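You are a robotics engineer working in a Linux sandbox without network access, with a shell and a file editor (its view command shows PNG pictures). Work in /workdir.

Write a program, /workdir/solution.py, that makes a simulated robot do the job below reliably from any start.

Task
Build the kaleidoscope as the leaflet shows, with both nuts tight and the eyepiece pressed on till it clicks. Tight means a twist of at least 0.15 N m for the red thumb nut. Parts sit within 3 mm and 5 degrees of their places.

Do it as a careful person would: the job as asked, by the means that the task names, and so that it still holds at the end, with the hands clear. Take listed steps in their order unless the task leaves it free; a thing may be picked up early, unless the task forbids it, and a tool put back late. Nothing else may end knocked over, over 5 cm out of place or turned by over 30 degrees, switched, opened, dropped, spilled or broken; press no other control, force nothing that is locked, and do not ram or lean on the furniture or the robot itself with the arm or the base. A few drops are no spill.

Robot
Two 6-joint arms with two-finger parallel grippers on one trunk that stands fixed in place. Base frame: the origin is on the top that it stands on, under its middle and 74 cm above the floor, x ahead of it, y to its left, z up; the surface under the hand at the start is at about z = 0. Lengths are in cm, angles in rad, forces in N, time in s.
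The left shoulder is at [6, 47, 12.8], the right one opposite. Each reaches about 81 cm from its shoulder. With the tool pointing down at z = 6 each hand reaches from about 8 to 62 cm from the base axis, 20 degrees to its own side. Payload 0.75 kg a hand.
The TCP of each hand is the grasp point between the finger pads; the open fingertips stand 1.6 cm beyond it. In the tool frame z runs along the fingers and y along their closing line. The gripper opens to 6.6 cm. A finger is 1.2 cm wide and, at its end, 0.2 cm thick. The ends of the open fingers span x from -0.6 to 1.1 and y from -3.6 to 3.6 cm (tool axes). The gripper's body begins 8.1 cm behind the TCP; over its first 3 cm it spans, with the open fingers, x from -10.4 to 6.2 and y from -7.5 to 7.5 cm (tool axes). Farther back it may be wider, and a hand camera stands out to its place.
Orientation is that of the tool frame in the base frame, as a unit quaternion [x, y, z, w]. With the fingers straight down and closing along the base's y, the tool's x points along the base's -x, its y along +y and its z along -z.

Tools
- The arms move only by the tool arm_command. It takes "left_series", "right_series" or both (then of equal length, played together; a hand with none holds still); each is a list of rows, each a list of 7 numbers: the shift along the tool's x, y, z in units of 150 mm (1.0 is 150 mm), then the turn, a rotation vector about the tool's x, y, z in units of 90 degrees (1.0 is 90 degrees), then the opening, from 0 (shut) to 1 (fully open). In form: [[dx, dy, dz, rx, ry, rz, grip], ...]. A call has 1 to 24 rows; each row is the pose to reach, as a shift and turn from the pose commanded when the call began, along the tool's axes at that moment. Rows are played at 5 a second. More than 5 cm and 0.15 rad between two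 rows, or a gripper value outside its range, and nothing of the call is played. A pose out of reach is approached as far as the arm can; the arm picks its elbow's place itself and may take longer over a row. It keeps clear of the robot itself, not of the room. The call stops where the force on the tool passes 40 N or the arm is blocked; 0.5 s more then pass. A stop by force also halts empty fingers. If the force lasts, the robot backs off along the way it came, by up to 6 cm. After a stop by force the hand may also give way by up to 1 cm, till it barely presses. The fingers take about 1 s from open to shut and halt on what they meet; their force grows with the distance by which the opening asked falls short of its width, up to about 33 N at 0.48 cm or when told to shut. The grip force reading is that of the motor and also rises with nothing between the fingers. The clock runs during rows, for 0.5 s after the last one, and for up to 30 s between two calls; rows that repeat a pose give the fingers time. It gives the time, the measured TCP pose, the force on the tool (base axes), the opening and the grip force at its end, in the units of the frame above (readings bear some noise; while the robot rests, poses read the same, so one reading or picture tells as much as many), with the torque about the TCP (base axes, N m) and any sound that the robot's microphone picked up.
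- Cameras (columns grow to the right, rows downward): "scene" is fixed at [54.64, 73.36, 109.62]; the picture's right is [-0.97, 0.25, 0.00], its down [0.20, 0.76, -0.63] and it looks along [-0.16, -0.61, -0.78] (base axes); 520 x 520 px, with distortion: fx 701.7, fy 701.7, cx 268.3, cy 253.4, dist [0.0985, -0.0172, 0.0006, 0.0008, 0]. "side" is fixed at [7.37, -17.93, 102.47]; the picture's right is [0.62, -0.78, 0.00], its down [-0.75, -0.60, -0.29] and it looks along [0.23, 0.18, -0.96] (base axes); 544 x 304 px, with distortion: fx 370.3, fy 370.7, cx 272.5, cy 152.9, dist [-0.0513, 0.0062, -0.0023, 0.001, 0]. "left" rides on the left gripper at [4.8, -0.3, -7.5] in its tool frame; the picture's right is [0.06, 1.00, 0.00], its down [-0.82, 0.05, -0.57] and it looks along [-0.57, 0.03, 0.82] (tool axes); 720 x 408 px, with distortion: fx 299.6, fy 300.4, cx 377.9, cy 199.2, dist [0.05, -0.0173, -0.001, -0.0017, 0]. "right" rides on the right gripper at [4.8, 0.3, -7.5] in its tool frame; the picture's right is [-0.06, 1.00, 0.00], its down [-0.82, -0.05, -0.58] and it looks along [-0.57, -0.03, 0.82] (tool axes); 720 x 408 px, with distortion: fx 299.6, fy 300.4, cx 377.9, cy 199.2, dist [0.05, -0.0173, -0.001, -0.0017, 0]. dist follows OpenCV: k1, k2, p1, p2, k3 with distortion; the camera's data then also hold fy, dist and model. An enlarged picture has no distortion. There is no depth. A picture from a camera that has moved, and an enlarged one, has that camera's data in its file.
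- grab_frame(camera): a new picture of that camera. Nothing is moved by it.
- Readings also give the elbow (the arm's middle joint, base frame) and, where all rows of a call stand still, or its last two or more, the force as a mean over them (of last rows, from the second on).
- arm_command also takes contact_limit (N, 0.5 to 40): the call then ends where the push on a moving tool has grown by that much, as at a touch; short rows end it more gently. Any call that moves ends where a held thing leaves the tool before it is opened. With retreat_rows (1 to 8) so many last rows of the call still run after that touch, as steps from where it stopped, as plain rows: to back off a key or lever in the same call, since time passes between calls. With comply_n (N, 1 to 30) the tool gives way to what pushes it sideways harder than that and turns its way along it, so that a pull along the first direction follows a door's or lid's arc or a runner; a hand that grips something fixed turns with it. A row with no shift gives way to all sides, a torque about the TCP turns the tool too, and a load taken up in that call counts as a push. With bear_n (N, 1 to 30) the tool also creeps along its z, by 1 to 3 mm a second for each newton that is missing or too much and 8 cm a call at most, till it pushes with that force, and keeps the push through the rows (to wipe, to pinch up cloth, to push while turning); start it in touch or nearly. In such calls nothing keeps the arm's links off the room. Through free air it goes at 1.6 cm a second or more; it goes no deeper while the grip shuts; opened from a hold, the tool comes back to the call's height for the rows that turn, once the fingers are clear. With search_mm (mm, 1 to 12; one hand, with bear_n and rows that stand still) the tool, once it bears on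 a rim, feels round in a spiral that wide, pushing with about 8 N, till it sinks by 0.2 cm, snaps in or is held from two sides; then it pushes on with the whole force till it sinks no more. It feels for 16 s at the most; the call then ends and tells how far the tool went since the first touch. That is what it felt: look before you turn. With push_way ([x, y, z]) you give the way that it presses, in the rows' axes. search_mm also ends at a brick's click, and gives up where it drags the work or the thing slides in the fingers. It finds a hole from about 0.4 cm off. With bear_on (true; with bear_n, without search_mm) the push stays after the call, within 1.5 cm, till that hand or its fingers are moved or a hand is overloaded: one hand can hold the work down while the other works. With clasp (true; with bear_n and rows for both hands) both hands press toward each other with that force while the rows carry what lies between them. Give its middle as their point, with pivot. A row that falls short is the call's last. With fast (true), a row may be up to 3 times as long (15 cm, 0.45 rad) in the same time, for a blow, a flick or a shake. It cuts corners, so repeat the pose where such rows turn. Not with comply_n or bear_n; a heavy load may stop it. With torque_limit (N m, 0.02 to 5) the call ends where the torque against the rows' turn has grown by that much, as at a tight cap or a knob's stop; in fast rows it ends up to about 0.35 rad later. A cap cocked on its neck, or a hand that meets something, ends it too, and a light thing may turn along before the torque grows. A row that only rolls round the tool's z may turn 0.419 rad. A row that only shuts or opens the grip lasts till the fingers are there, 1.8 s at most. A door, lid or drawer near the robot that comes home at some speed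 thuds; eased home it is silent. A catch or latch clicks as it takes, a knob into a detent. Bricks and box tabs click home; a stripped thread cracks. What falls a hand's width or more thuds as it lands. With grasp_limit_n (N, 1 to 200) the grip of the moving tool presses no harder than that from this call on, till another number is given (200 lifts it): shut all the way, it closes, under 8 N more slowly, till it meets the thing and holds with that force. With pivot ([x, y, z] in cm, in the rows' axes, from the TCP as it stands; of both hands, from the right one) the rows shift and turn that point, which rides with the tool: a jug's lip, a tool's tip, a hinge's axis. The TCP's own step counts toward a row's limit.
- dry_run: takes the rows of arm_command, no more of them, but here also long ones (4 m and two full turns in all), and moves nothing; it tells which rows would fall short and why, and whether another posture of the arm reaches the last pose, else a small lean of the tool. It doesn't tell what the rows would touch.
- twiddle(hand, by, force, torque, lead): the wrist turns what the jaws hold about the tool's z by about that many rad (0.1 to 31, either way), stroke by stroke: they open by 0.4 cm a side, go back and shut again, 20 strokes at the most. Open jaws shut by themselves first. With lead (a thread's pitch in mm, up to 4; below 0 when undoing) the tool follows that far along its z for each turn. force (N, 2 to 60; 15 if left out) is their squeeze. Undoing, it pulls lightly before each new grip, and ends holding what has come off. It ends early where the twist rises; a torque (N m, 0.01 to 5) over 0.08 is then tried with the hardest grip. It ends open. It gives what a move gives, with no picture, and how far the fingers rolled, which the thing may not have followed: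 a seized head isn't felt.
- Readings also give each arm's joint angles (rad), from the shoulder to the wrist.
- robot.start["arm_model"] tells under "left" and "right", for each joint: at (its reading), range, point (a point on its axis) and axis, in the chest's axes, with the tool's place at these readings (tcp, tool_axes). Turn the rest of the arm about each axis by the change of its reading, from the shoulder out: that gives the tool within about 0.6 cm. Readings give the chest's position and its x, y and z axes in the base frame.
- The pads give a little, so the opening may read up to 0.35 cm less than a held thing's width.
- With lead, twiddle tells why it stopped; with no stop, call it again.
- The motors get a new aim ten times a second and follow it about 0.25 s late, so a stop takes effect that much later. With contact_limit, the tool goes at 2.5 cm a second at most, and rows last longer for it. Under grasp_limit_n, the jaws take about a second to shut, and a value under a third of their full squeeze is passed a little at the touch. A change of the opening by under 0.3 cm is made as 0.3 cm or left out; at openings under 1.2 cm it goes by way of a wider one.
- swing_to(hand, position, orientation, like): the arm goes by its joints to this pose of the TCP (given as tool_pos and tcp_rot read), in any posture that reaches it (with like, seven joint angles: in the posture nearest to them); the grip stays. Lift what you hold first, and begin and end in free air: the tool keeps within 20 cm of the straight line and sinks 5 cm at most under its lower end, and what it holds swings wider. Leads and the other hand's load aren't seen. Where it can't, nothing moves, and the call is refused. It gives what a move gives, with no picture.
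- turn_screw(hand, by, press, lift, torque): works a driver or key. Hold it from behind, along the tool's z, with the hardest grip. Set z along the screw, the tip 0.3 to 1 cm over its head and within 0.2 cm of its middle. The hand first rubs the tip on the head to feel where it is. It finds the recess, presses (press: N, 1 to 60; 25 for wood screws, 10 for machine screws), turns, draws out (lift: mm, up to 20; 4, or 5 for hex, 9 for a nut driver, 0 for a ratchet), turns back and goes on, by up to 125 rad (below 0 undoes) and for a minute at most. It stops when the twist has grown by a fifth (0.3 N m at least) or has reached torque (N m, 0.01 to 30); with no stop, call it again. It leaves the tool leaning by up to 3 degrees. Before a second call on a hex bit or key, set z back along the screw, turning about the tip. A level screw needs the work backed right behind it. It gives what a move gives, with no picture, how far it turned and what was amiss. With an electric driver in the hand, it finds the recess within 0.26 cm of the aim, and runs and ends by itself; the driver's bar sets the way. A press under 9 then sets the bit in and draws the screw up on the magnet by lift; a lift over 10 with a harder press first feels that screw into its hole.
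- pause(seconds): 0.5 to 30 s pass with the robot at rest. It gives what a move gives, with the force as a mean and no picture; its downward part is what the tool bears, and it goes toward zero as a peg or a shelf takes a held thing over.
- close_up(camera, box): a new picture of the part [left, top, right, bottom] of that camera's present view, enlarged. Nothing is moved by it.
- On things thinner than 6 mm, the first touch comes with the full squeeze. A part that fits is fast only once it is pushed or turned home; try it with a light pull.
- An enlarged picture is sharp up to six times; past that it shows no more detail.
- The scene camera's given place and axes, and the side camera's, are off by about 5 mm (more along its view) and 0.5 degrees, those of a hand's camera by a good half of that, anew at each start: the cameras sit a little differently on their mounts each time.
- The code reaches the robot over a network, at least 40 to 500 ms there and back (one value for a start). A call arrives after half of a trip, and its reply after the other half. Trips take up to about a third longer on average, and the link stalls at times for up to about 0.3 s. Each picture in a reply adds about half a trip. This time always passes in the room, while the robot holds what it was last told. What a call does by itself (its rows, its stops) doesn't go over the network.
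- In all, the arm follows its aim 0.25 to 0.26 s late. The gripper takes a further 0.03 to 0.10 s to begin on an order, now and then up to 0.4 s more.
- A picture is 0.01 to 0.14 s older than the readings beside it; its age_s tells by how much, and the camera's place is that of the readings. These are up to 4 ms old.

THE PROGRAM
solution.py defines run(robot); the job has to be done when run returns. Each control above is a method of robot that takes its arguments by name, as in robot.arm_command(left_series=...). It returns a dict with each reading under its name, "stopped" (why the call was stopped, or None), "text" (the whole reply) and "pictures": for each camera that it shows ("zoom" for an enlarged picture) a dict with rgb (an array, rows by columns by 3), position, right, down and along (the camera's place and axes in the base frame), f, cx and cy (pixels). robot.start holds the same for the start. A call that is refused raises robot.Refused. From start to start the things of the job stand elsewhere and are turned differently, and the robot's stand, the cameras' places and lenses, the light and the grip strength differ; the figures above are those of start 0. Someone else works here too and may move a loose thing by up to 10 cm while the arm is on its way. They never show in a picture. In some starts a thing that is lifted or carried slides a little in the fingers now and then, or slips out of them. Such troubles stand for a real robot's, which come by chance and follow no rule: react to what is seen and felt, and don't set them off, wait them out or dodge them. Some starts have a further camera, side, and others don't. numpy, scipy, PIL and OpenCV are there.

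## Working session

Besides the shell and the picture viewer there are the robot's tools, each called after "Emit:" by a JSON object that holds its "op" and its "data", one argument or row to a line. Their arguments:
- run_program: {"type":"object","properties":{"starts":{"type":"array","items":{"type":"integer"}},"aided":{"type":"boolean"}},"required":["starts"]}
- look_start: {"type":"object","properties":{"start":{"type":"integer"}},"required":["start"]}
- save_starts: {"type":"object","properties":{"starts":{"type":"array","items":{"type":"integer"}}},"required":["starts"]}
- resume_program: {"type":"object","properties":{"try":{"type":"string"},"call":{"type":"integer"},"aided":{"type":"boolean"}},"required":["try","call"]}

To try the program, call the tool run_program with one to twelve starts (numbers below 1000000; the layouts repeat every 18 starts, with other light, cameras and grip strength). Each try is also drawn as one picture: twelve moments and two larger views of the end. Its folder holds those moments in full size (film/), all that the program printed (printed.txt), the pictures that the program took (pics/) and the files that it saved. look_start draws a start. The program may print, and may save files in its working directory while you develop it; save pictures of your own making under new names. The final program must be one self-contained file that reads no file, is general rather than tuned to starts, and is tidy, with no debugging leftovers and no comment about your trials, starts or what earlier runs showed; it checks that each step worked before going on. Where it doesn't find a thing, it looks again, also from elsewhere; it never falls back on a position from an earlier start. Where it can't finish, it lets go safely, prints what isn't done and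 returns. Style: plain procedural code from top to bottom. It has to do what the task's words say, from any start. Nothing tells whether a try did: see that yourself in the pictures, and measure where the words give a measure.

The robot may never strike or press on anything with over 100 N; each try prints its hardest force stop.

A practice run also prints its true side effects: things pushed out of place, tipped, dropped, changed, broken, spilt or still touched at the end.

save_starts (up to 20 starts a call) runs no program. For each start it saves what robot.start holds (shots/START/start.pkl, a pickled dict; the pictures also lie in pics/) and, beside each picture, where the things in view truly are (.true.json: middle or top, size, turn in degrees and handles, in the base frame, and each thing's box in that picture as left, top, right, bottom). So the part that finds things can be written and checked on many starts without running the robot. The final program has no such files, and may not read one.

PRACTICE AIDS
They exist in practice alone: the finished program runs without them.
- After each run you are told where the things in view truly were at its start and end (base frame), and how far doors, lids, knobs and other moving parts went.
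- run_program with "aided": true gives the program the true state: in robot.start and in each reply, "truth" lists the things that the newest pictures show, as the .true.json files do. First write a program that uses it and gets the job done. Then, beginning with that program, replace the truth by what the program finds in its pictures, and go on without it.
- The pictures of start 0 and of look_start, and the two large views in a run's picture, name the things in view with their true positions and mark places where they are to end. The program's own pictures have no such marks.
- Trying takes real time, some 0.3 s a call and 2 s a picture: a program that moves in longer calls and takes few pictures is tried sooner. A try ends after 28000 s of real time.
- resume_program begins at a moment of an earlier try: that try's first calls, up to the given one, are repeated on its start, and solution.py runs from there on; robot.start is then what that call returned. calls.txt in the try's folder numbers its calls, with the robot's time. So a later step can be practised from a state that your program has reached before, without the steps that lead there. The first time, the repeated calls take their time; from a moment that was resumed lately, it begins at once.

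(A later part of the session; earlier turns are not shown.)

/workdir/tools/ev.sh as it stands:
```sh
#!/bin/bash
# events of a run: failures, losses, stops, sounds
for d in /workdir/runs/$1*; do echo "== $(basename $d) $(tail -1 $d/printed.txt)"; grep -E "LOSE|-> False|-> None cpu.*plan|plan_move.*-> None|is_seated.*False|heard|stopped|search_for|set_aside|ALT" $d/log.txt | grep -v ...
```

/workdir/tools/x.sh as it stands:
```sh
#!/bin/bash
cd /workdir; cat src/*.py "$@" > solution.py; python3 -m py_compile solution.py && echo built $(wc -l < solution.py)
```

```bash
cd /workdir; for n in eyepiece; do for d in runs/031_* runs/024_*; do grep -h "is_seated $n" $d/log.txt | sed 's/truth.*//; s/.*is_seated eyepiece//' | tr '\n' ' '; echo; done; done; grep -h -B3 "heard" runs/031_*/log.txt | grep -E "push|heard" | cut -c1-150 | tail -24
```

```text
 True [-0.04  0.03  0.15] lean 0.7   True [-0.    0.06  0.16] lean 0.2   True [0.01 0.04 0.04] lean 0.2  
 True [ 0.03 -0.07  0.2 ] lean 0.3   True [ 0.04 -0.02  0.14] lean 0.3   True [ 0.02 -0.01  0.03] lean 0.2  
 True [-0.04 -0.03  0.13] lean 0.3   True [-0.01  0.02  0.14] lean 0.1   True [0.01 0.   0.04] lean 0.1  
 True [-0.04 -0.04  0.13] lean 0.3   True [-0.05  0.01  0.14] lean 0.2   True [-0.01 -0.    0.02] lean 0.1  
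 True [-0.06  0.05  0.18] lean 0.2   True [-0.    0.02  0.14] lean 0.4   True [0.   0.02 0.03] lean 0.3  
 True [-0.03  0.04  0.19] lean 0.5   True [-0.04  0.07  0.16] lean 0.3   True [-0.03  0.07  0.03] lean 0.7  
 True [-0.03  0.01  0.14] lean 0.0   True [-0.01 -0.02  0.15] lean 0.4   True [-0.   -0.02  0.04] lean 0.3  
 True [-0.01 -0.03  0.16] lean 0.5   True [-0.01 -0.04  0.18] lean 0.6   True [ 0.   -0.02  0.06] lean 0.6  
 True [ 0.04 -0.03  0.16] lean 0.4   True [ 0.04 -0.02  0.12] lean 0.3   True [ 0.01 -0.    0.01] lean 0.2  
 True [-0.04 -0.06  0.13] lean 0.3   True [-0.02 -0.07  0.17] lean 0.4   True [-0.   -0.03  0.05] lean 0.3  
 True [0.03 0.01 0.18] lean 0.5   True [0.06 0.03 0.16] lean 0.5   True [0.03 0.01 0.04] lean 0.5  
 True [-0.02  0.02  0.17] lean 0.3   True [-0.    0.05  0.15] lean 0.2   True [0.04 0.02 0.03] lean 0.2  
 True [-0.01 -0.01  0.13] lean 0.2   True [0.03 0.02 0.14] lean 0.1   True [0.01 0.   0.02] lean 0.2  
 True [ 0.01 -0.04  0.16] lean 0.3   True [ 0.03 -0.03  0.13] lean 0.3   True [0.03 0.03 0.02] lean 0.4  
 True [0.   0.05 0.14] lean 0.2   True [-0.    0.05  0.17] lean 0.1   True [ 0.01 -0.02  0.05] lean 0.1  
 True [0.03 0.01 0.19] lean 0.5   True [0.05 0.02 0.14] lean 0.1   True [0.03 0.01 0.02] lean 0.1  
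 True [-0.02 -0.02  0.15] lean 0.3   True [-0.02  0.01  0.16] lean 0.4   True [-0.02 -0.01  0.04] lean 0.2  
 True [0.01 0.03 0.15] lean 0.4   True [0.01 0.01 0.14] lean 0.1   True [-0.   -0.01  0.04] lean 0.2  
 True [-0.03  0.03  0.13] lean 0.5   True [-0.03 -0.01  0.14] lean 0.3   True [ 0.   -0.02  0.02] lean 0.5  

1448 #814      push 16 [29.61 -4.25 23.22] F [-0.8, -1.1, 8.8] T [0.11, -0.09, 0.0] gap 2.02
1449 #815      push 21 [29.58 -4.28 23.18] F [1.4, 1.2, 13.5] T [0.04, -0.08, -0.04] gap 2.02
1450 #816      push 26 [29.5  -4.37 23.21] F [1.5, 2.8, 17.0] T [0.06, -0.11, 0.02] gap 2.02
1451 #817       ! arm_command ['heard: snap']
1300 #787      push 21 [35.13 -9.26 23.05] F [-2.7, -3.3, 12.4] T [0.08, 0.0, -0.01] gap 2.03
1301 #788      push 26 [35.11 -9.28 23.05] F [3.7, 4.5, 20.3] T [-0.07, 0.07, 0.01] gap 2.03
1302 #789      push 31 [35.1  -9.31 23.04] F [3.9, 4.1, 19.5] T [-0.01, 0.01, 0.0] gap 2.03
1303 #790       ! arm_command ['heard: snap']
1126 #681      push 11 [31.59  1.02 23.24] F [1.7, -2.0, 10.7] T [-0.01, -0.07, -0.08] gap 1.99
1128 #682      push 16 [31.53  1.14 23.22] F [0.4, 0.9, 10.0] T [-0.01, -0.09, 0.01] gap 1.99
1128 #683      push 21 [31.49  1.2  23.19] F [-0.7, 0.7, 12.0] T [-0.04, -0.13, 0.03] gap 1.99
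1130 #684       ! arm_command ['heard: snap']
1247 #693      push 11 [30.8   0.97 23.31] F [1.3, -3.5, 9.5] T [0.0, 0.04, -0.02] gap 2.02
1248 #694      push 16 [30.75  1.09 23.28] F [1.6, -4.2, 13.6] T [-0.02, 0.07, -0.03] gap 2.02
1250 #695      push 21 [30.68  1.15 23.27] F [4.1, -6.4, 16.7] T [0.03, -0.03, 0.03] gap 2.02
1251 #696       ! arm_command ['heard: snap']
1262 #786      push 16 [35.82 -6.35 23.25] F [3.1, 4.0, 13.2] T [-0.09, 0.11, -0.03] gap 2.02
1263 #787      push 21 [35.8  -6.36 23.23] F [1.1, 1.7, 12.7] T [0.03, -0.09, 0.03] gap 2.02
1264 #788      push 26 [35.73 -6.44 23.21] F [1.1, 2.2, 15.6] T [0.0, -0.02, 0.01] gap 2.02
1265 #789       ! arm_command ['heard: snap']
1386 #705      push 11 [29.49  0.48 23.27] F [-0.6, 1.1, 6.3] T [-0.03, -0.04, 0.03] gap 2.04
1388 #706      push 16 [29.46  0.56 23.24] F [0.4, -0.3, 11.0] T [-0.11, 0.0, -0.04] gap 2.04
1389 #707      push 21 [29.46  0.56 23.2 ] F [3.4, -6.7, 17.8] T [0.16, 0.13, -0.01] gap 2.04
1390 #708       ! arm_command ['heard: snap']
```

```bash
cd /workdir; tools/x.sh exp/h3.py
```

```text
built 2088
```

Emit:
{"op": "run_program", "data": {
  "starts": [115,117,118,119,120,121,122,123,124,125],
  "aided": true
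}}

```text
start 115: the program ran to its end; ended at 1541 s after 779 calls; force stops 1, the hardest at 40 N; side effects: none; picture: runs/034_start115/film.png
truly, at the start (base frame, cm): kaleidoscope foot middle [29.9, -5.6, 6.8], turned 116.0 degrees; round mirror middle [48.8, 8.8, 2.0], turned 86.0 degrees; black spacer middle [46.8, 20.7, 1.9], turned -2.0 degrees; blue glass wheel middle [36.9, 13.4, 2.0], turned -5.0 degrees; orange glass wheel middle [31.4, -30.4, 2.0], turned 4.0 degrees; wooden arm middle [46.7, -17.0, 1.7], turned -90.0 degrees; brass tube middle [50.5, -46.3, 2.0], turned 1.0 degrees; mirror prism middle [47.3, 4.0, 6.9], turned -90.0 degrees; red thumb nut middle [37.3, 24.1, 1.9], turned -86.0 degrees; red thumb nut middle [25.3, 10.7, 1.9], turned 116.0 degrees; black eyepiece middle [27.2, 24.9, 2.2], turned 92.0 degrees; kaleidoscope board middle [47.2, -4.0, 1.6], turned -90.0 degrees; blue glass block middle [35.8, 32.7, 1.1], turned -100.0 degrees; blue glass block middle [27.5, 32.8, 1.1], turned 75.0 degrees; kaleidoscope leaflet middle [61.9, -4.1, 14.3], turned -90.0 degrees; white glass block middle [44.8, 33.3, 1.1], turned -105.0 degrees
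truly, at the end (base frame, cm): kaleidoscope foot middle [29.6, -5.3, 6.8], turned 114.0 degrees; round mirror middle [29.6, -5.1, 3.9], turned -74.0 degrees; black spacer middle [31.2, -9.0, 4.5], turned -52.0 degrees; blue glass wheel middle [31.2, -8.9, 6.4], turned -113.0 degrees; orange glass wheel middle [31.3, -8.9, 8.4], turned 28.0 degrees; wooden arm middle [28.3, -2.4, 10.9], turned 114.0 degrees; brass tube middle [29.5, -5.2, 13.8], turned 176.0 degrees; mirror prism middle [29.5, -5.1, 14.6], turned -92.0 degrees; red thumb nut middle [31.3, -8.9, 10.4], turned 131.0 degrees; red thumb nut middle [26.8, 0.9, 12.5], turned 48.0 degrees; black eyepiece middle [29.5, -5.2, 20.4], turned -79.0 degrees; blue glass block middle [27.5, 32.8, 1.1], turned 75.0 degrees; blue glass block middle [35.8, 32.7, 1.1], turned -100.0 degrees; green glass block middle [27.2, 44.3, 1.1], turned -15.0 degrees; white glass block middle [44.8, 33.3, 1.1], turned -105.0 degrees; blue glass block middle [35.6, 43.5, 1.1], turned -30.0 degrees
The kaleidoscope is built.

start 117: the program ran to its end; ended at 1609 s after 763 calls; force stops 0; side effects: none; picture: runs/034_start117/film.png
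truly, at the start (base frame, cm): kaleidoscope foot middle [31.0, 1.0, 6.8], turned -90.0 degrees; round mirror middle [19.0, 11.7, 2.0], turned -163.0 degrees; black spacer middle [15.3, 27.9, 0.9], turned 90.0 degrees; blue glass wheel middle [34.5, 19.5, 2.0], turned -172.0 degrees; orange glass wheel middle [23.4, -26.9, 2.0], turned -77.0 degrees; wooden arm middle [42.0, -12.0, 1.7], turned -90.0 degrees; brass tube middle [35.0, -21.3, 6.4], turned -59.0 degrees; mirror prism middle [42.5, 9.0, 6.9], turned -90.0 degrees; red thumb nut middle [16.0, 1.7, 1.2], turned 91.0 degrees; red thumb nut middle [16.3, -3.3, 1.2], turned -112.0 degrees; black eyepiece middle [41.1, 30.1, 2.2], turned -147.0 degrees; kaleidoscope board middle [42.5, 1.0, 1.6], turned -90.0 degrees; kaleidoscope leaflet middle [57.2, 1.0, 14.3], turned -90.0 degrees; blue glass block middle [30.8, 37.7, 1.1], turned -100.0 degrees; white glass block middle [39.8, 38.3, 1.1], turned -105.0 degrees; blue glass block middle [22.5, 37.8, 1.1], turned 75.0 degrees
truly, at the end (base frame, cm): kaleidoscope foot middle [31.4, 1.9, 6.8], turned -96.0 degrees; round mirror middle [31.4, 1.8, 3.9], turned -178.0 degrees; black spacer middle [31.8, 5.9, 4.5], turned -109.0 degrees; blue glass wheel middle [31.8, 5.9, 6.4], turned -152.0 degrees; orange glass wheel middle [31.8, 5.9, 8.4], turned -68.0 degrees; wooden arm middle [31.1, -1.3, 10.9], turned -96.0 degrees; brass tube middle [31.4, 1.7, 13.8], turned -39.0 degrees; mirror prism middle [31.4, 1.8, 14.6], turned -96.0 degrees; red thumb nut middle [31.8, 5.9, 10.4], turned -175.0 degrees; red thumb nut middle [30.7, -4.8, 12.5], turned 153.0 degrees; black eyepiece middle [31.4, 1.7, 20.4], turned 176.0 degrees; blue glass block middle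 [22.5, 37.8, 1.1], turned 75.0 degrees; blue glass block middle [30.8, 37.7, 1.1], turned -100.0 degrees; white glass block middle [39.8, 38.3, 1.1], turned -105.0 degrees; blue glass block middle [30.6, 48.5, 1.1], turned -30.0 degrees; green glass block middle [22.2, 49.3, 1.1], turned -15.0 degrees
The kaleidoscope is built.

start 118: the program ran to its end; ended at 1213 s after 727 calls; force stops 0; side effects: none; picture: runs/034_start118/film.png
truly, at the start (base frame, cm): kaleidoscope foot middle [28.0, -1.0, 6.8], turned -87.0 degrees; round mirror middle [37.9, 2.3, 2.0], turned 84.0 degrees; black spacer middle [39.8, 12.6, 1.9], turned -150.0 degrees; blue glass wheel middle [29.5, 18.1, 2.0], turned -87.0 degrees; orange glass wheel middle [17.2, -26.3, 2.0], turned -157.0 degrees; wooden arm middle [39.7, -13.4, 1.7], turned -87.0 degrees; brass tube middle [44.3, -26.1, 6.4], turned -54.0 degrees; mirror prism middle [39.1, 7.6, 6.9], turned -87.0 degrees; red thumb nut middle [40.6, 18.3, 1.9], turned 94.0 degrees; red thumb nut middle [31.7, -28.3, 1.9], turned -153.0 degrees; black eyepiece middle [43.4, 27.9, 2.2], turned -156.0 degrees; kaleidoscope board middle [39.5, -0.4, 1.6], turned -87.0 degrees; kaleidoscope leaflet middle [54.2, 0.4, 14.3], turned -87.0 degrees; blue glass block middle [30.8, 37.7, 1.1], turned -100.0 degrees; white glass block middle [39.8, 38.3, 1.1], turned -105.0 degrees; blue glass block middle [22.5, 37.8, 1.1], turned 75.0 degrees
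truly, at the end (base frame, cm): kaleidoscope foot middle [27.6, -0.8, 6.8], turned -90.0 degrees; round mirror middle [27.6, -1.0, 3.9], turned -39.0 degrees; blue glass wheel middle [27.6, 3.2, 6.4], turned -120.0 degrees; orange glass wheel middle [27.6, 3.2, 8.4], turned -149.0 degrees; wooden arm middle [27.6, -4.0, 10.9], turned -90.0 degrees; brass tube middle [27.6, -1.1, 13.8], turned -22.0 degrees; mirror prism middle [27.5, -1.1, 14.6], turned -89.0 degrees; red thumb nut middle [27.6, 3.2, 10.4], turned 151.0 degrees; red thumb nut middle [27.6, -7.6, 12.5], turned -146.0 degrees; black eyepiece middle [27.6, -1.1, 20.4], turned 173.0 degrees; blue glass block middle [22.5, 37.8, 1.1], turned 75.0 degrees; blue glass block middle [30.8, 37.7, 1.1], turned -100.0 degrees; white glass block middle [39.8, 38.3, 1.1], turned -105.0 degrees; green glass block middle [22.2, 49.3, 1.1], turned -15.0 degrees; blue glass block middle [30.6, 48.5, 1.1], turned -30.0 degrees; blue glass block middle [39.0, 48.2, 1.1], turned -80.0 degrees
The kaleidoscope is built.

start 119: the program ran to its end; ended at 1338 s after 767 calls; force stops 0; side effects: none; picture: runs/034_start119/film.png
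truly, at the start (base frame, cm): kaleidoscope foot middle [29.9, 0.5, 6.8], turned -88.0 degrees; round mirror middle [17.1, 11.9, 2.0], turned 17.0 degrees; black spacer middle [27.9, 29.1, 1.9], turned 65.0 degrees; blue glass wheel middle [29.2, 18.1, 2.0], turned 85.0 degrees; orange glass wheel middle [21.2, -25.2, 2.0], turned -61.0 degrees; wooden arm middle [41.3, -12.2, 1.7], turned -88.0 degrees; brass tube middle [45.8, -28.7, 6.4], turned -15.0 degrees; mirror prism middle [41.2, 8.8, 6.9], turned -88.0 degrees; red thumb nut middle [17.2, 1.3, 1.9], turned -165.0 degrees; red thumb nut middle [16.8, 17.5, 1.9], turned 168.0 degrees; black eyepiece middle [43.0, 30.1, 2.2], turned -22.0 degrees; kaleidoscope board middle [41.4, 0.8, 1.6], turned -88.0 degrees; kaleidoscope leaflet middle [56.1, 1.2, 14.3], turned -88.0 degrees; blue glass block middle [30.8, 37.7, 1.1], turned -100.0 degrees; white glass block middle [39.8, 38.3, 1.1], turned -105.0 degrees; blue glass block middle [22.5, 37.8, 1.1], turned 75.0 degrees
truly, at the end (base frame, cm): kaleidoscope foot middle [29.7, 0.3, 6.8], turned -94.0 degrees; round mirror middle [29.7, 0.0, 3.9], turned -2.0 degrees; blue glass wheel middle [29.9, 4.3, 6.4], turned 67.0 degrees; orange glass wheel middle [29.9, 4.3, 8.4], turned 101.0 degrees; wooden arm middle [29.5, -2.9, 10.9], turned -94.0 degrees; brass tube middle [29.6, 0.1, 13.8], turned 10.0 degrees; mirror prism middle [29.6, 0.1, 14.6], turned -108.0 degrees; red thumb nut middle [29.9, 4.3, 10.4], turned 178.0 degrees; red thumb nut middle [29.2, -6.5, 12.5], turned 161.0 degrees; black eyepiece middle [29.6, 0.1, 20.4], turned -56.0 degrees; blue glass block middle [22.5, 37.8, 1.1], turned 75.0 degrees; blue glass block middle [30.8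, 37.7, 1.1], turned -100.0 degrees; white glass block middle [39.8, 38.3, 1.1], turned -105.0 degrees; green glass block middle [22.2, 49.3, 1.1], turned -15.0 degrees; blue glass block middle [30.6, 48.5, 1.1], turned -30.0 degrees; blue glass block middle [38.9, 48.2, 1.1], turned -80.0 degrees
The kaleidoscope is built.

start 120: the program ran to its end; ended at 1095 s after 693 calls; force stops 0; side effects: none; picture: runs/034_start120/film.png
truly, at the start (base frame, cm): kaleidoscope foot middle [30.1, -1.1, 6.8], turned -89.0 degrees; round mirror middle [41.3, -1.2, 2.0], turned 93.0 degrees; black spacer middle [47.4, 29.0, 1.9], turned 43.0 degrees; blue glass wheel middle [32.3, 17.9, 2.0], turned -89.0 degrees; orange glass wheel middle [16.2, -23.6, 1.9], turned -116.0 degrees; wooden arm middle [41.3, -14.0, 1.7], turned -89.0 degrees; brass tube middle [44.4, -26.9, 6.4], turned -151.0 degrees; mirror prism middle [41.5, 7.1, 6.9], turned -89.0 degrees; red thumb nut middle [42.1, 24.7, 1.9], turned -95.0 degrees; red thumb nut middle [42.7, 14.5, 1.9], turned -33.0 degrees; black eyepiece middle [22.6, 24.8, 2.2], turned 171.0 degrees; white glass block middle [39.8, 38.3, 1.1], turned -105.0 degrees; blue glass block middle [30.8, 37.7, 1.1], turned -100.0 degrees; kaleidoscope board middle [41.6, -0.9, 1.6], turned -89.0 degrees; blue glass block middle [22.5, 37.8, 1.1], turned 75.0 degrees; kaleidoscope leaflet middle [56.3, -0.7, 14.3], turned -89.0 degrees
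truly, at the end (base frame, cm): kaleidoscope foot middle [29.5, -0.9, 6.8], turned -93.0 degrees; round mirror middle [29.5, -1.1, 3.9], turned -44.0 degrees; black spacer middle [29.7, 3.1, 4.5], turned -4.0 degrees; blue glass wheel middle [29.7, 3.1, 6.4], turned -107.0 degrees; orange glass wheel middle [29.8, 3.1, 8.4], turned 178.0 degrees; wooden arm middle [29.4, -4.1, 10.9], turned -93.0 degrees; brass tube middle [29.5, -1.1, 13.8], turned -124.0 degrees; mirror prism middle [29.5, -1.1, 14.6], turned -108.0 degrees; red thumb nut middle [29.7, 3.1, 10.4], turned -129.0 degrees; red thumb nut middle [29.2, -7.7, 12.5], turned -71.0 degrees; black eyepiece middle [29.5, -1.1, 20.4], turned 17.0 degrees; blue glass block middle [22.5, 37.8, 1.1], turned 75.0 degrees; blue glass block middle [30.8, 37.7, 1.1], turned -100.0 degrees; white glass block middle [39.8, 38.3, 1.1], turned -105.0 degrees; green glass block middle [22.2, 49.3, 1.1], turned -15.0 degrees; blue glass block middle [30.6, 48.5, 1.1], turned -30.0 degrees
The kaleidoscope is built.

start 121: the program ran to its end; ended at 1371 s after 717 calls; force stops 0; side effects: none; picture: runs/034_start121/film.png
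truly, at the start (base frame, cm): kaleidoscope foot middle [31.0, 1.0, 6.8], turned -90.0 degrees; round mirror middle [42.8, -0.2, 2.0], turned 73.0 degrees; black spacer middle [18.1, 14.2, 1.9], turned 45.0 degrees; blue glass wheel middle [33.5, 20.0, 2.0], turned -90.0 degrees; orange glass wheel middle [25.0, -18.0, 2.0], turned -90.0 degrees; wooden arm middle [42.0, -12.0, 1.7], turned -90.0 degrees; brass tube middle [24.4, -40.2, 2.0], turned -9.0 degrees; mirror prism middle [42.5, 9.0, 6.9], turned -90.0 degrees; red thumb nut middle [19.5, -7.3, 1.9], turned -150.0 degrees; red thumb nut middle [15.4, 8.5, 1.2], turned -89.0 degrees; black eyepiece middle [43.2, 29.5, 2.2], turned -86.0 degrees; kaleidoscope board middle [42.5, 1.0, 1.6], turned -90.0 degrees; kaleidoscope leaflet middle [57.2, 1.0, 14.3], turned -90.0 degrees; blue glass block middle [30.8, 37.7, 1.1], turned -100.0 degrees; white glass block middle [39.8, 38.3, 1.1], turned -105.0 degrees; blue glass block middle [22.5, 37.8, 1.1], turned 75.0 degrees
truly, at the end (base frame, cm): kaleidoscope foot middle [30.6, 0.8, 6.8], turned -91.0 degrees; round mirror middle [30.6, 0.6, 3.9], turned 42.0 degrees; blue glass wheel middle [30.6, 4.8, 6.4], turned -105.0 degrees; orange glass wheel middle [30.6, 4.8, 8.4], turned -90.0 degrees; wooden arm middle [30.6, -2.4, 10.9], turned -91.0 degrees; brass tube middle [30.6, 0.7, 13.8], turned 149.0 degrees; mirror prism middle [30.6, 0.7, 14.6], turned -99.0 degrees; red thumb nut middle [30.5, -6.0, 12.5], turned -172.0 degrees; red thumb nut middle [30.6, 4.8, 10.4], turned 149.0 degrees; black eyepiece middle [30.6, 0.7, 20.4], turned -115.0 degrees; blue glass block middle [22.5, 37.8, 1.1], turned 75.0 degrees; blue glass block middle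 [30.8, 37.7, 1.1], turned -100.0 degrees; white glass block middle [39.8, 38.3, 1.1], turned -105.0 degrees; blue glass block middle [30.6, 48.5, 1.1], turned -30.0 degrees; green glass block middle [22.2, 49.3, 1.1], turned -15.0 degrees; blue glass block middle [39.0, 48.2, 1.1], turned -80.0 degrees
The kaleidoscope is built.

start 122: the program ran to its end; ended at 1124 s after 701 calls; force stops 0; side effects: none; picture: runs/034_start122/film.png
truly, at the start (base frame, cm): kaleidoscope foot middle [35.8, -5.1, 6.8], turned -89.0 degrees; round mirror middle [23.8, 8.2, 2.0], turned -46.0 degrees; black spacer middle [27.5, 24.2, 1.9], turned 150.0 degrees; blue glass wheel middle [43.6, 12.5, 2.0], turned -177.0 degrees; orange glass wheel middle [24.2, -24.1, 2.0], turned -163.0 degrees; wooden arm middle [47.0, -17.9, 1.7], turned -89.0 degrees; brass tube middle [52.7, -32.8, 6.4], turned -2.0 degrees; mirror prism middle [47.1, 3.1, 6.9], turned -89.0 degrees; red thumb nut middle [24.7, -10.2, 1.9], turned -2.0 degrees; red thumb nut middle [39.0, -24.0, 1.9], turned -23.0 degrees; black eyepiece middle [44.3, 24.7, 2.2], turned 141.0 degrees; kaleidoscope board middle [47.3, -4.9, 1.6], turned -89.0 degrees; kaleidoscope leaflet middle [61.9, -4.7, 14.3], turned -89.0 degrees; blue glass block middle [35.8, 32.7, 1.1], turned -100.0 degrees; blue glass block middle [27.5, 32.8, 1.1], turned 75.0 degrees; white glass block middle [44.8, 33.3, 1.1], turned -105.0 degrees
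truly, at the end (base frame, cm): kaleidoscope foot middle [34.7, -5.8, 6.8], turned -87.0 degrees; round mirror middle [34.7, -6.0, 3.9], turned 16.0 degrees; black spacer middle [34.5, -1.7, 4.5], turned -72.0 degrees; blue glass wheel middle [34.5, -1.8, 6.4], turned 154.0 degrees; orange glass wheel middle [34.5, -1.8, 8.4], turned -145.0 degrees; wooden arm middle [34.9, -8.9, 10.9], turned -87.0 degrees; brass tube middle [34.7, -5.9, 13.8], turned 31.0 degrees; mirror prism middle [34.7, -5.9, 14.6], turned -75.0 degrees; red thumb nut middle [34.5, -1.8, 10.4], turned -14.0 degrees; red thumb nut middle [35.1, -12.5, 12.5], turned -37.0 degrees; black eyepiece middle [34.7, -5.9, 20.4], turned -141.0 degrees; blue glass block middle [27.5, 32.8, 1.1], turned 75.0 degrees; blue glass block middle [35.8, 32.7, 1.1], turned -100.0 degrees; white glass block middle [44.8, 33.3, 1.1], turned -105.0 degrees; green glass block middle [27.2, 44.3, 1.1], turned -15.0 degrees; blue glass block middle [35.6, 43.5, 1.1], turned -30.0 degrees
The kaleidoscope is built.

start 123: the program ran to its end; ended at 1177 s after 715 calls; force stops 0; side effects: none; picture: runs/034_start123/film.png
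truly, at the start (base frame, cm): kaleidoscope foot middle [30.0, 0.4, 6.8], turned -92.0 degrees; round mirror middle [41.5, -0.3, 2.0], turned -99.0 degrees; black spacer middle [18.5, 11.4, 1.9], turned 29.0 degrees; blue glass wheel middle [29.3, 19.0, 2.0], turned 91.0 degrees; orange glass wheel middle [19.5, -27.2, 2.0], turned -179.0 degrees; wooden arm middle [31.1, -16.6, 1.7], turned -98.0 degrees; brass tube middle [33.5, -40.9, 2.1], turned 3.0 degrees; mirror prism middle [41.8, 8.0, 6.9], turned -92.0 degrees; red thumb nut middle [17.4, -12.3, 1.9], turned -101.0 degrees; red thumb nut middle [42.6, -25.0, 1.9], turned 146.0 degrees; black eyepiece middle [35.0, 29.1, 2.2], turned -77.0 degrees; kaleidoscope board middle [41.5, 0.0, 1.6], turned -92.0 degrees; kaleidoscope leaflet middle [56.2, -0.4, 14.3], turned -92.0 degrees; blue glass block middle [30.8, 37.7, 1.1], turned -100.0 degrees; white glass block middle [39.8, 38.3, 1.1], turned -105.0 degrees; blue glass block middle [22.5, 37.8, 1.1], turned 75.0 degrees
truly, at the end (base frame, cm): kaleidoscope foot middle [29.9, 0.1, 6.8], turned -102.0 degrees; round mirror middle [29.8, -0.1, 3.9], turned 129.0 degrees; black spacer middle [30.7, 4.1, 4.5], turned 31.0 degrees; blue glass wheel middle [30.7, 4.1, 6.4], turned 63.0 degrees; orange glass wheel middle [30.7, 4.0, 8.4], turned 168.0 degrees; wooden arm middle [29.2, -3.0, 10.9], turned -102.0 degrees; brass tube middle [29.8, 0.0, 13.8], turned 42.0 degrees; mirror prism middle [29.8, 0.0, 14.6], turned -104.0 degrees; red thumb nut middle [30.7, 4.0, 10.4], turned -13.0 degrees; red thumb nut middle [28.5, -6.5, 12.5], turned -179.0 degrees; black eyepiece middle [29.8, 0.0, 20.4], turned -104.0 degrees; blue glass block middle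 [22.5, 37.8, 1.1], turned 75.0 degrees; blue glass block middle [30.8, 37.7, 1.1], turned -100.0 degrees; white glass block middle [39.8, 38.3, 1.1], turned -105.0 degrees; green glass block middle [22.2, 49.3, 1.1], turned -15.0 degrees; blue glass block middle [30.6, 48.5, 1.1], turned -30.0 degrees
The kaleidoscope is built.

start 124: the program ran to its end; ended at 1189 s after 721 calls; force stops 0; side effects: none; picture: runs/034_start124/film.png
truly, at the start (base frame, cm): kaleidoscope foot middle [31.0, -4.0, 6.8], turned -90.0 degrees; round mirror middle [16.9, 18.1, 1.7], turned 171.0 degrees; black spacer middle [43.6, 13.6, 1.9], turned 110.0 degrees; blue glass wheel middle [33.5, 15.0, 2.0], turned -90.0 degrees; orange glass wheel middle [22.4, -28.9, 2.0], turned 88.0 degrees; wooden arm middle [42.0, -17.0, 1.7], turned -90.0 degrees; brass tube middle [42.3, -32.4, 6.4], turned -146.0 degrees; mirror prism middle [42.5, 4.0, 6.9], turned -90.0 degrees; red thumb nut middle [16.5, -14.0, 1.1], turned 15.0 degrees; red thumb nut middle [30.8, -19.4, 1.9], turned 154.0 degrees; black eyepiece middle [47.5, 23.7, 2.2], turned 156.0 degrees; kaleidoscope board middle [42.5, -4.0, 1.6], turned -90.0 degrees; kaleidoscope leaflet middle [57.2, -4.0, 14.3], turned -90.0 degrees; white glass block middle [39.8, 33.3, 1.1], turned -105.0 degrees; blue glass block middle [30.8, 32.7, 1.1], turned -100.0 degrees; blue glass block middle [22.5, 32.8, 1.1], turned 75.0 degrees
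truly, at the end (base frame, cm): kaleidoscope foot middle [30.2, -4.7, 6.8], turned -90.0 degrees; round mirror middle [30.2, -4.9, 3.9], turned 128.0 degrees; black spacer middle [30.2, -0.7, 4.5], turned 110.0 degrees; blue glass wheel middle [30.2, -0.7, 6.4], turned -104.0 degrees; orange glass wheel middle [30.2, -0.7, 8.4], turned 104.0 degrees; wooden arm middle [30.3, -7.8, 10.9], turned -90.0 degrees; brass tube middle [30.3, -4.9, 13.8], turned -102.0 degrees; mirror prism middle [30.3, -4.8, 14.6], turned -88.0 degrees; red thumb nut middle [30.3, -11.5, 12.5], turned -122.0 degrees; red thumb nut middle [30.2, -0.7, 10.4], turned 168.0 degrees; black eyepiece middle [30.3, -4.9, 20.4], turned -143.0 degrees; blue glass block middle [22.5, 32.8, 1.1], turned 75.0 degrees; blue glass block middle [30.8, 32.7, 1.1], turned -100.0 degrees; white glass block middle [39.8, 33.3, 1.1], turned -105.0 degrees; green glass block middle [22.2, 44.3, 1.1], turned -15.0 degrees; blue glass block middle [30.6, 43.5, 1.1], turned -30.0 degrees
The kaleidoscope is built.

start 125: the program ran to its end; ended at 1142 s after 702 calls; force stops 0; side effects: none; picture: runs/034_start125/film.png
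truly, at the start (base frame, cm): kaleidoscope foot middle [31.0, 1.0, 6.8], turned -90.0 degrees; round mirror middle [16.5, 3.4, 1.6], turned 54.0 degrees; black spacer middle [26.4, 32.0, 0.9], turned -84.0 degrees; blue glass wheel middle [33.5, 20.0, 2.0], turned -90.0 degrees; orange glass wheel middle [21.3, -17.4, 2.0], turned 110.0 degrees; wooden arm middle [42.0, -12.0, 1.7], turned -90.0 degrees; brass tube middle [33.0, -28.2, 6.4], turned 112.0 degrees; mirror prism middle [42.5, 9.0, 6.9], turned -90.0 degrees; red thumb nut middle [33.4, -17.5, 1.9], turned -91.0 degrees; red thumb nut middle [17.6, 11.4, 1.9], turned -71.0 degrees; black eyepiece middle [48.9, 30.3, 2.2], turned -72.0 degrees; kaleidoscope board middle [42.5, 1.0, 1.6], turned -90.0 degrees; kaleidoscope leaflet middle [57.2, 1.0, 14.3], turned -90.0 degrees; blue glass block middle [30.8, 37.7, 1.1], turned -100.0 degrees; white glass block middle [39.8, 38.3, 1.1], turned -105.0 degrees; blue glass block middle [22.5, 37.8, 1.1], turned 75.0 degrees
truly, at the end (base frame, cm): kaleidoscope foot middle [30.8, 1.4, 6.8], turned -92.0 degrees; round mirror middle [30.8, 1.2, 3.9], turned 126.0 degrees; black spacer middle [31.0, 5.4, 4.5], turned -54.0 degrees; blue glass wheel middle [31.0, 5.4, 6.4], turned -107.0 degrees; orange glass wheel middle [31.0, 5.4, 8.4], turned 105.0 degrees; wooden arm middle [30.8, -1.7, 10.9], turned -93.0 degrees; brass tube middle [30.9, 1.3, 13.8], turned 118.0 degrees; mirror prism middle [30.9, 1.3, 14.6], turned -107.0 degrees; red thumb nut middle [30.6, -5.4, 12.5], turned -83.0 degrees; red thumb nut middle [31.0, 5.4, 10.4], turned -53.0 degrees; black eyepiece middle [30.9, 1.3, 20.4], turned -117.0 degrees; blue glass block middle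 [22.5, 37.8, 1.1], turned 75.0 degrees; blue glass block middle [30.8, 37.7, 1.1], turned -100.0 degrees; white glass block middle [39.8, 38.3, 1.1], turned -105.0 degrees; green glass block middle [22.2, 49.3, 1.1], turned -15.0 degrees; blue glass block middle [30.6, 48.5, 1.1], turned -30.0 degrees
The kaleidoscope is built.
```

```bash
cd /workdir; tools/ev.sh 034 14 170; grep -h "is_seated" runs/034_start115/log.txt | sed 's/truth.*//' ; grep STRAIGHTEN runs/034*/log.txt
```

```text
== 034_start115 The kaleidoscope is built.
 557 #247 LOSE blue wheel [37. 13.26 1.12] truth ([42.4, 15.0, 2.0], -6.0, 0, [1.0, 3.0])
 557 #247 pick_up blue wheel right lean 30 cost 4.5 open 3.7 place None -> False
 619 #275 search_for blue wheel -> True
1095 #536 !  ['the left tool went since the first touch: [-0.04, 0.24, -0.55]', 'stopped in row 1 (left hand): the force on the tool passed its limit at 40 N (the reading
== 034_start117 The kaleidoscope is built.
 594 #261 LOSE blue wheel [34.9 19.61 1.19] truth ([26.8, 23.6, 2.0], -175.0, 0, [1.0, 3.0])
 594 #261 pick_up blue wheel left lean 0 cost 1.8 open 3.7 place None -> False
 654 #287 search_for blue wheel -> True
1103 #511 pick_up post nut right lean 0 cost 2.3 open 4.1 place None -> False
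1119 #517 pick_up post nut right lean 15 cost 2.8 open 4.1 place None -> False
== 034_start118 The kaleidoscope is built.
 553 #294 sight d26 right 3 ALT orange wheel 0.83/68 mm[3.3 0.5 3.5] deg[-15.1 8.3 -0.2]
 774 #437 LOSE arm [ 39.09 -13.32 1.16] truth ([40.1, -6.3, 1.7], -87.0, 0, [1.0, 2.4])
 774 #437 pick_up arm right lean 0 cost 1.5 open 6.6 place None -> False
 823 #463 search_for arm -> True
== 034_start119 The kaleidoscope is built.
 568 #297 LOSE axle nut [17.04 1.08 1.2 ] truth ([19.1, 6.4, 1.9], -172.0, 0, [1.0, 2.8])
 568 #297 pick_up axle nut left lean 0 cost 1.2 open 4.1 place None -> False
 618 #322 search_for axle nut -> True
== 034_start120 The kaleidoscope is built.
== 034_start121 The kaleidoscope is built.
1240 #638 !  ['stopped in row 9 (left hand): the held thing left the tool; ']
1240 #638 insert left prism -> False
1243 #641 LOSE prism [30.22 0.34 12.34] truth ([30.6, 0.7, 14.6], -100.0, 0, [8.7, 20.5])
1243 #641 set_aside left prism -> None
1290 #664 search_for prism -> True
== 034_start122 The kaleidoscope is built.
== 034_start123 The kaleidoscope is built.
== 034_start124 The kaleidoscope is built.
 399 #205 LOSE mirror [16.99 18.13 1.05] truth ([12.1, 19.9, 1.0], 157.0, 0, [0.0, 1.9])
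 399 #205 pick_up mirror left lean 0 cost 2.4 open 5.5 place None -> False
 453 #232 search_for mirror -> True
== 034_start125 The kaleidoscope is built.
 426 #189    is_seated spacer True [0.04 0.02 0.03] lean 0.2 
 536 #239    is_seated mirror True [-0.    0.07  0.01] lean 1.4 
 678 #307    is_seated blue wheel True [-0.01 -0.04  0.01] lean 0.6 
 730 #339    is_seated orange wheel True [0.03 0.03 0.03] lean 0.9 
 810 #379    is_seated axle nut True [ 0.01 -0.01  0.61] lean 0.1 
 973 #480    is_seated axle nut True [ 0.01  0.04 -0.03] lean 0.4 
1043 #513    is_seated arm True [-0.   -0.02  0.02] lean 0.1 
1107 #547    is_seated post nut True [-0.05  0.02  0.6 ] lean 0.9 
1266 #634    is_seated post nut True [-0.04  0.03  0.02] lean 0.4 
1338 #673    is_seated tube True [ 0.03  0.01 -0.03] lean 0.2 
1431 #717    is_seated prism True [ 0.02 -0.12  0.07] lean 0.3 
1498 #754    is_seated eyepiece True [-0.04 -0.02  0.15] lean 0.4 
1518 #764    is_seated eyepiece True [-0.02 -0.    0.14] lean 0.2 
1532 #776    is_seated eyepiece True [-0.02  0.01  0.01] lean 0.4 
```

```bash
cd /workdir; awk '$1>=1044 && $1<=1110' runs/034_start115/log.txt | cut -c1-420; echo; awk '$1>=1085 && $1<=1140' runs/034_start117/log.txt | cut -c1-220
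./py - <<'E'
import cv2,numpy as np
ims=[cv2.imread('runs/033_start115/pics/%d_zoom.png'%k) for k in (814,815,824,825,883,884,917,918)]
print([i.shape for i in ims])
cv2.imwrite('view/m.png',np.vstack([np.hstack(ims[i:i+2]) for i in range(0,8,2)]))
E
```

```text
1055 #516    plan_move post nut -> left lean 15 cost 1.5 open 4.1 place None cpu 0.3
1059 #518      sight d50 left 1   post nut 0.78/13 mm[-0.1  0.8 -0.1] deg[-0.4 -0.2 -0. ]
1067 #524       settle True 6 [1.7 0.9 0.6]
1071 #526    pick_up post nut left lean 15 cost 1.5 open 4.1 place None -> True cpu 0.1
1082 #532      sight d51 left 3   foot 0.83/173 mm[-0.9  0.6  0.6] deg[-0.1  0.2  0. ] | post nut 0.77/34 mm[ 1.   0.8 -1.8] deg[0.4 0.  0.1]
1086 #534       settle True 2 [ 0.4 -0.3 -0.5]
1088 #535       glide err mm [ 0.2 -1.9  5.5] over seat 0.82 F [0.6, -0.7, 10.5] T [0.24, 0.09, 0.01] gap 2.3
1095 #536        ! arm_command ['the left tool went since the first touch: [-0.04, 0.24, -0.55]', 'stopped in row 1 (left hand): the force on the tool passed its limit at 40 N (the readings are from after the stop); the commanded pose is now the measured one']
1102 #541      sight d52 left 3   foot 0.85/155 mm[ 0.1 -0.1  0. ] deg[ 0.2 -0.3  0.1] | post nut 0.78/36 mm[ 0.2 -1.1  3.8] deg[ 0.1 -0.7  0.1]
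1102 #541       held_in post nut True [-0.01  0.03  0.64] lean 0.5
1107 #543    insert left post nut -> True cpu 2.3
1107 #545     sight d53 left 2   foot 0.81/85 mm[-0.4  0.6 -0.1] deg[-0.1  0.   0. ] | post nut 0.83/31 mm[-0.7 -0.  -0.2] deg[ 0.8 -0.2  0. ]
1107 #547    is_seated post nut True [-0.05  0.02  0.6 ] lean 0.9 truth ([27.0, 0.4, 13.1], 68.0, 0, [12.2, 14.0]) foot ([29.8, -5.8, 6.8], 115.0, 0, [1.0, 12.5])
1107 #547   mount_part post nut -> True cpu 2.9

1096 #508    plan_move post nut -> right lean 0 cost 2.3 open 4.1 place None cpu 0.3
1103 #511      sight d50 right 1   post nut 0.70/13 mm[-0.9  1.   0.3] deg[  5.6  -5.5 -11.3]
1103 #511    pick_up post nut right lean 0 cost 2.3 open 4.1 place None -> False cpu 0.1
1112 #514    plan_move post nut -> right lean 15 cost 2.8 open 4.1 place None cpu 0.4
1119 #517      sight d51 right 1   post nut 0.71/14 mm[ 0.4 -1.1 -1.1] deg[  1.9  -9.9 -11.8]
1119 #517    pick_up post nut right lean 15 cost 2.8 open 4.1 place None -> False cpu 0.1
1128 #520    plan_move post nut -> right lean 45 cost 3.1 open 4.1 place None cpu 0.4
1133 #522      sight d52 right 1   post nut 0.77/15 mm[ 2.  -0.1  0.1] deg[-1.3 -0.   1.4]
1137 #524       settle True 2 [ 0.5  0.6 -1.1]
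[(411, 720, 3), (411, 720, 3), (411, 720, 3), (411, 720, 3), (411, 720, 3), (411, 720, 3), (411, 720, 3), (411, 720, 3)]
```

View /workdir/view/m.png

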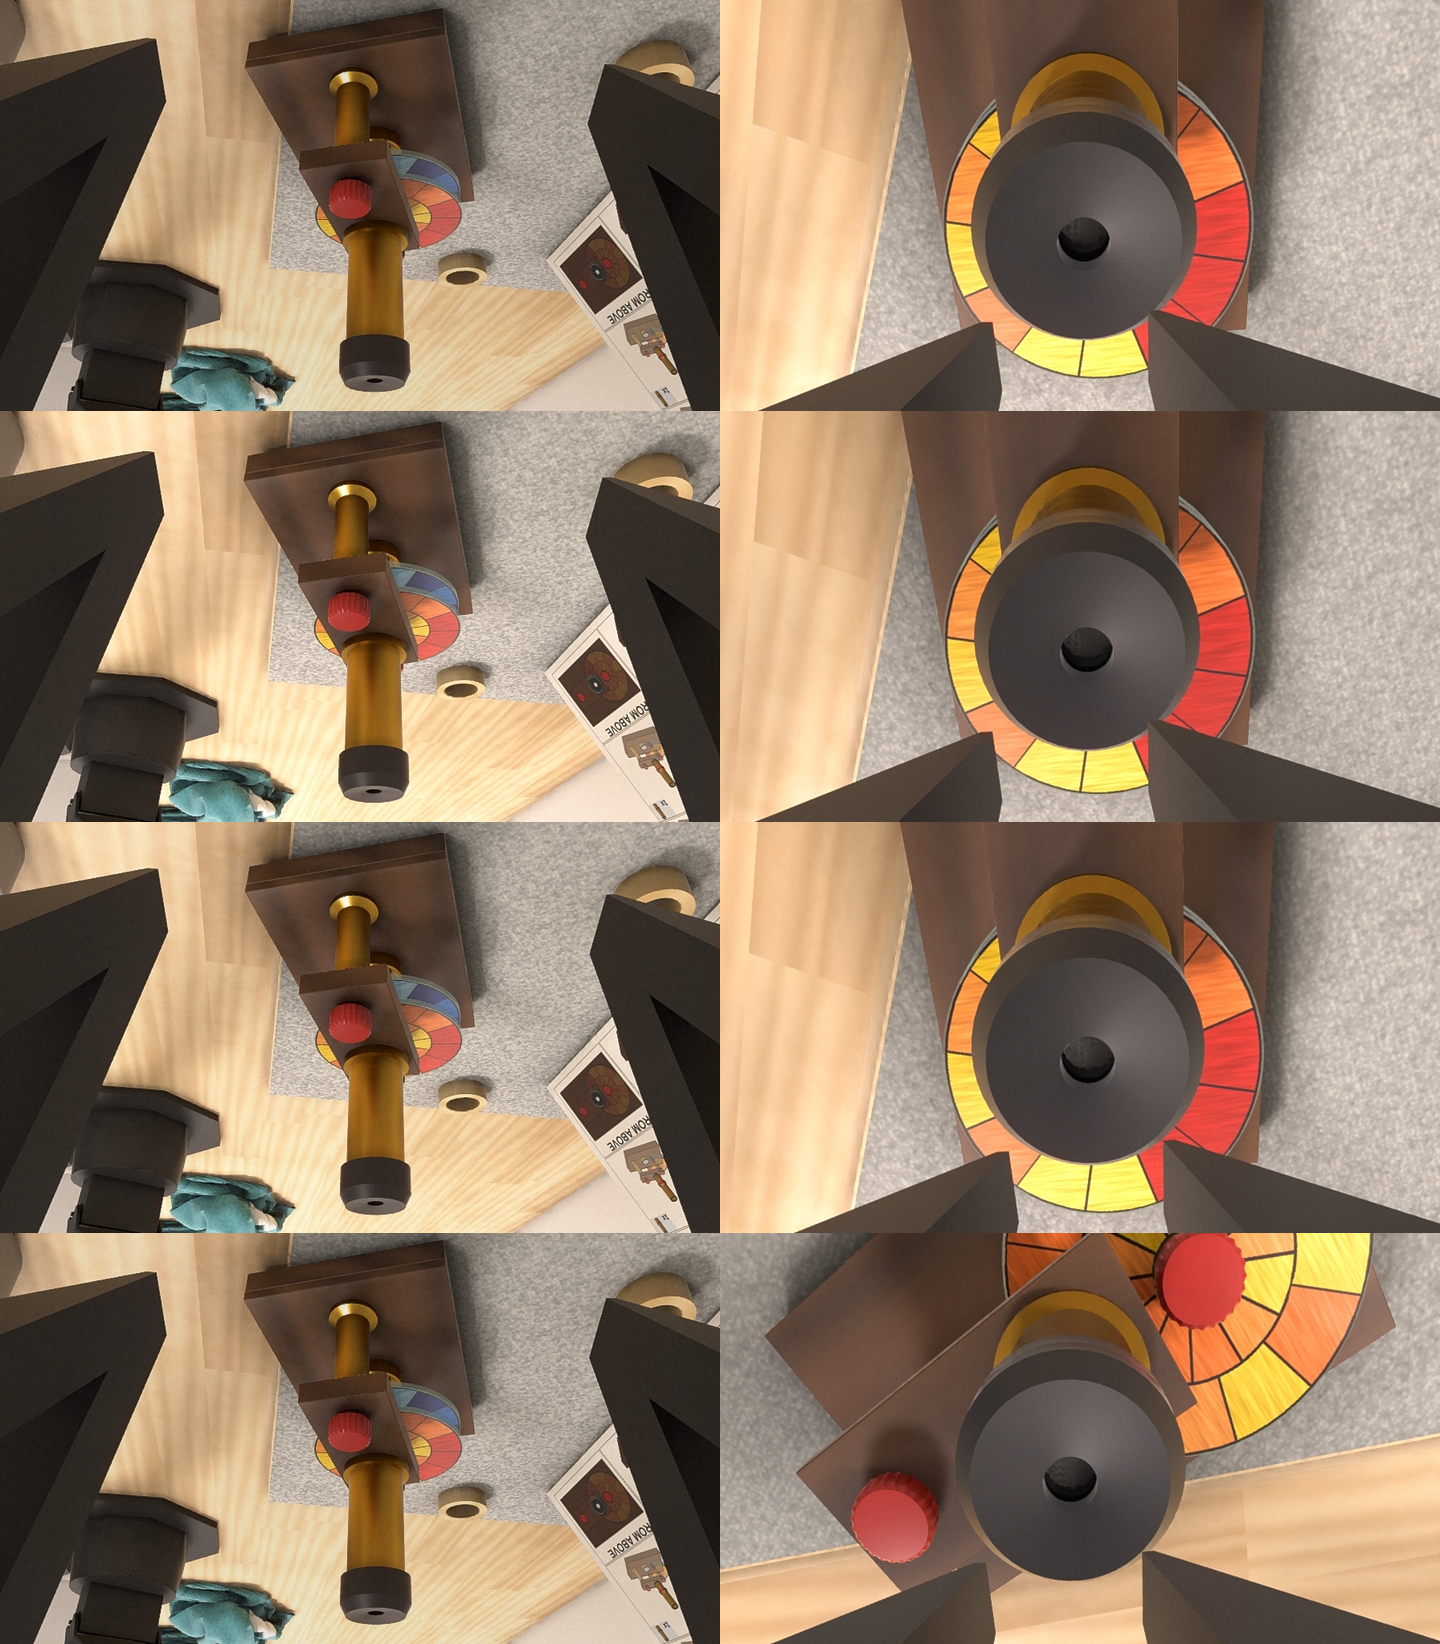

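Emit:
{"op": "save_starts", "data": {
  "starts": [115]
}}

```text
shots/115: start.pkl, pics/000_scene.true.json, pics/000_right.true.json, pics/000_left.true.json, pics/000_side.true.json
```

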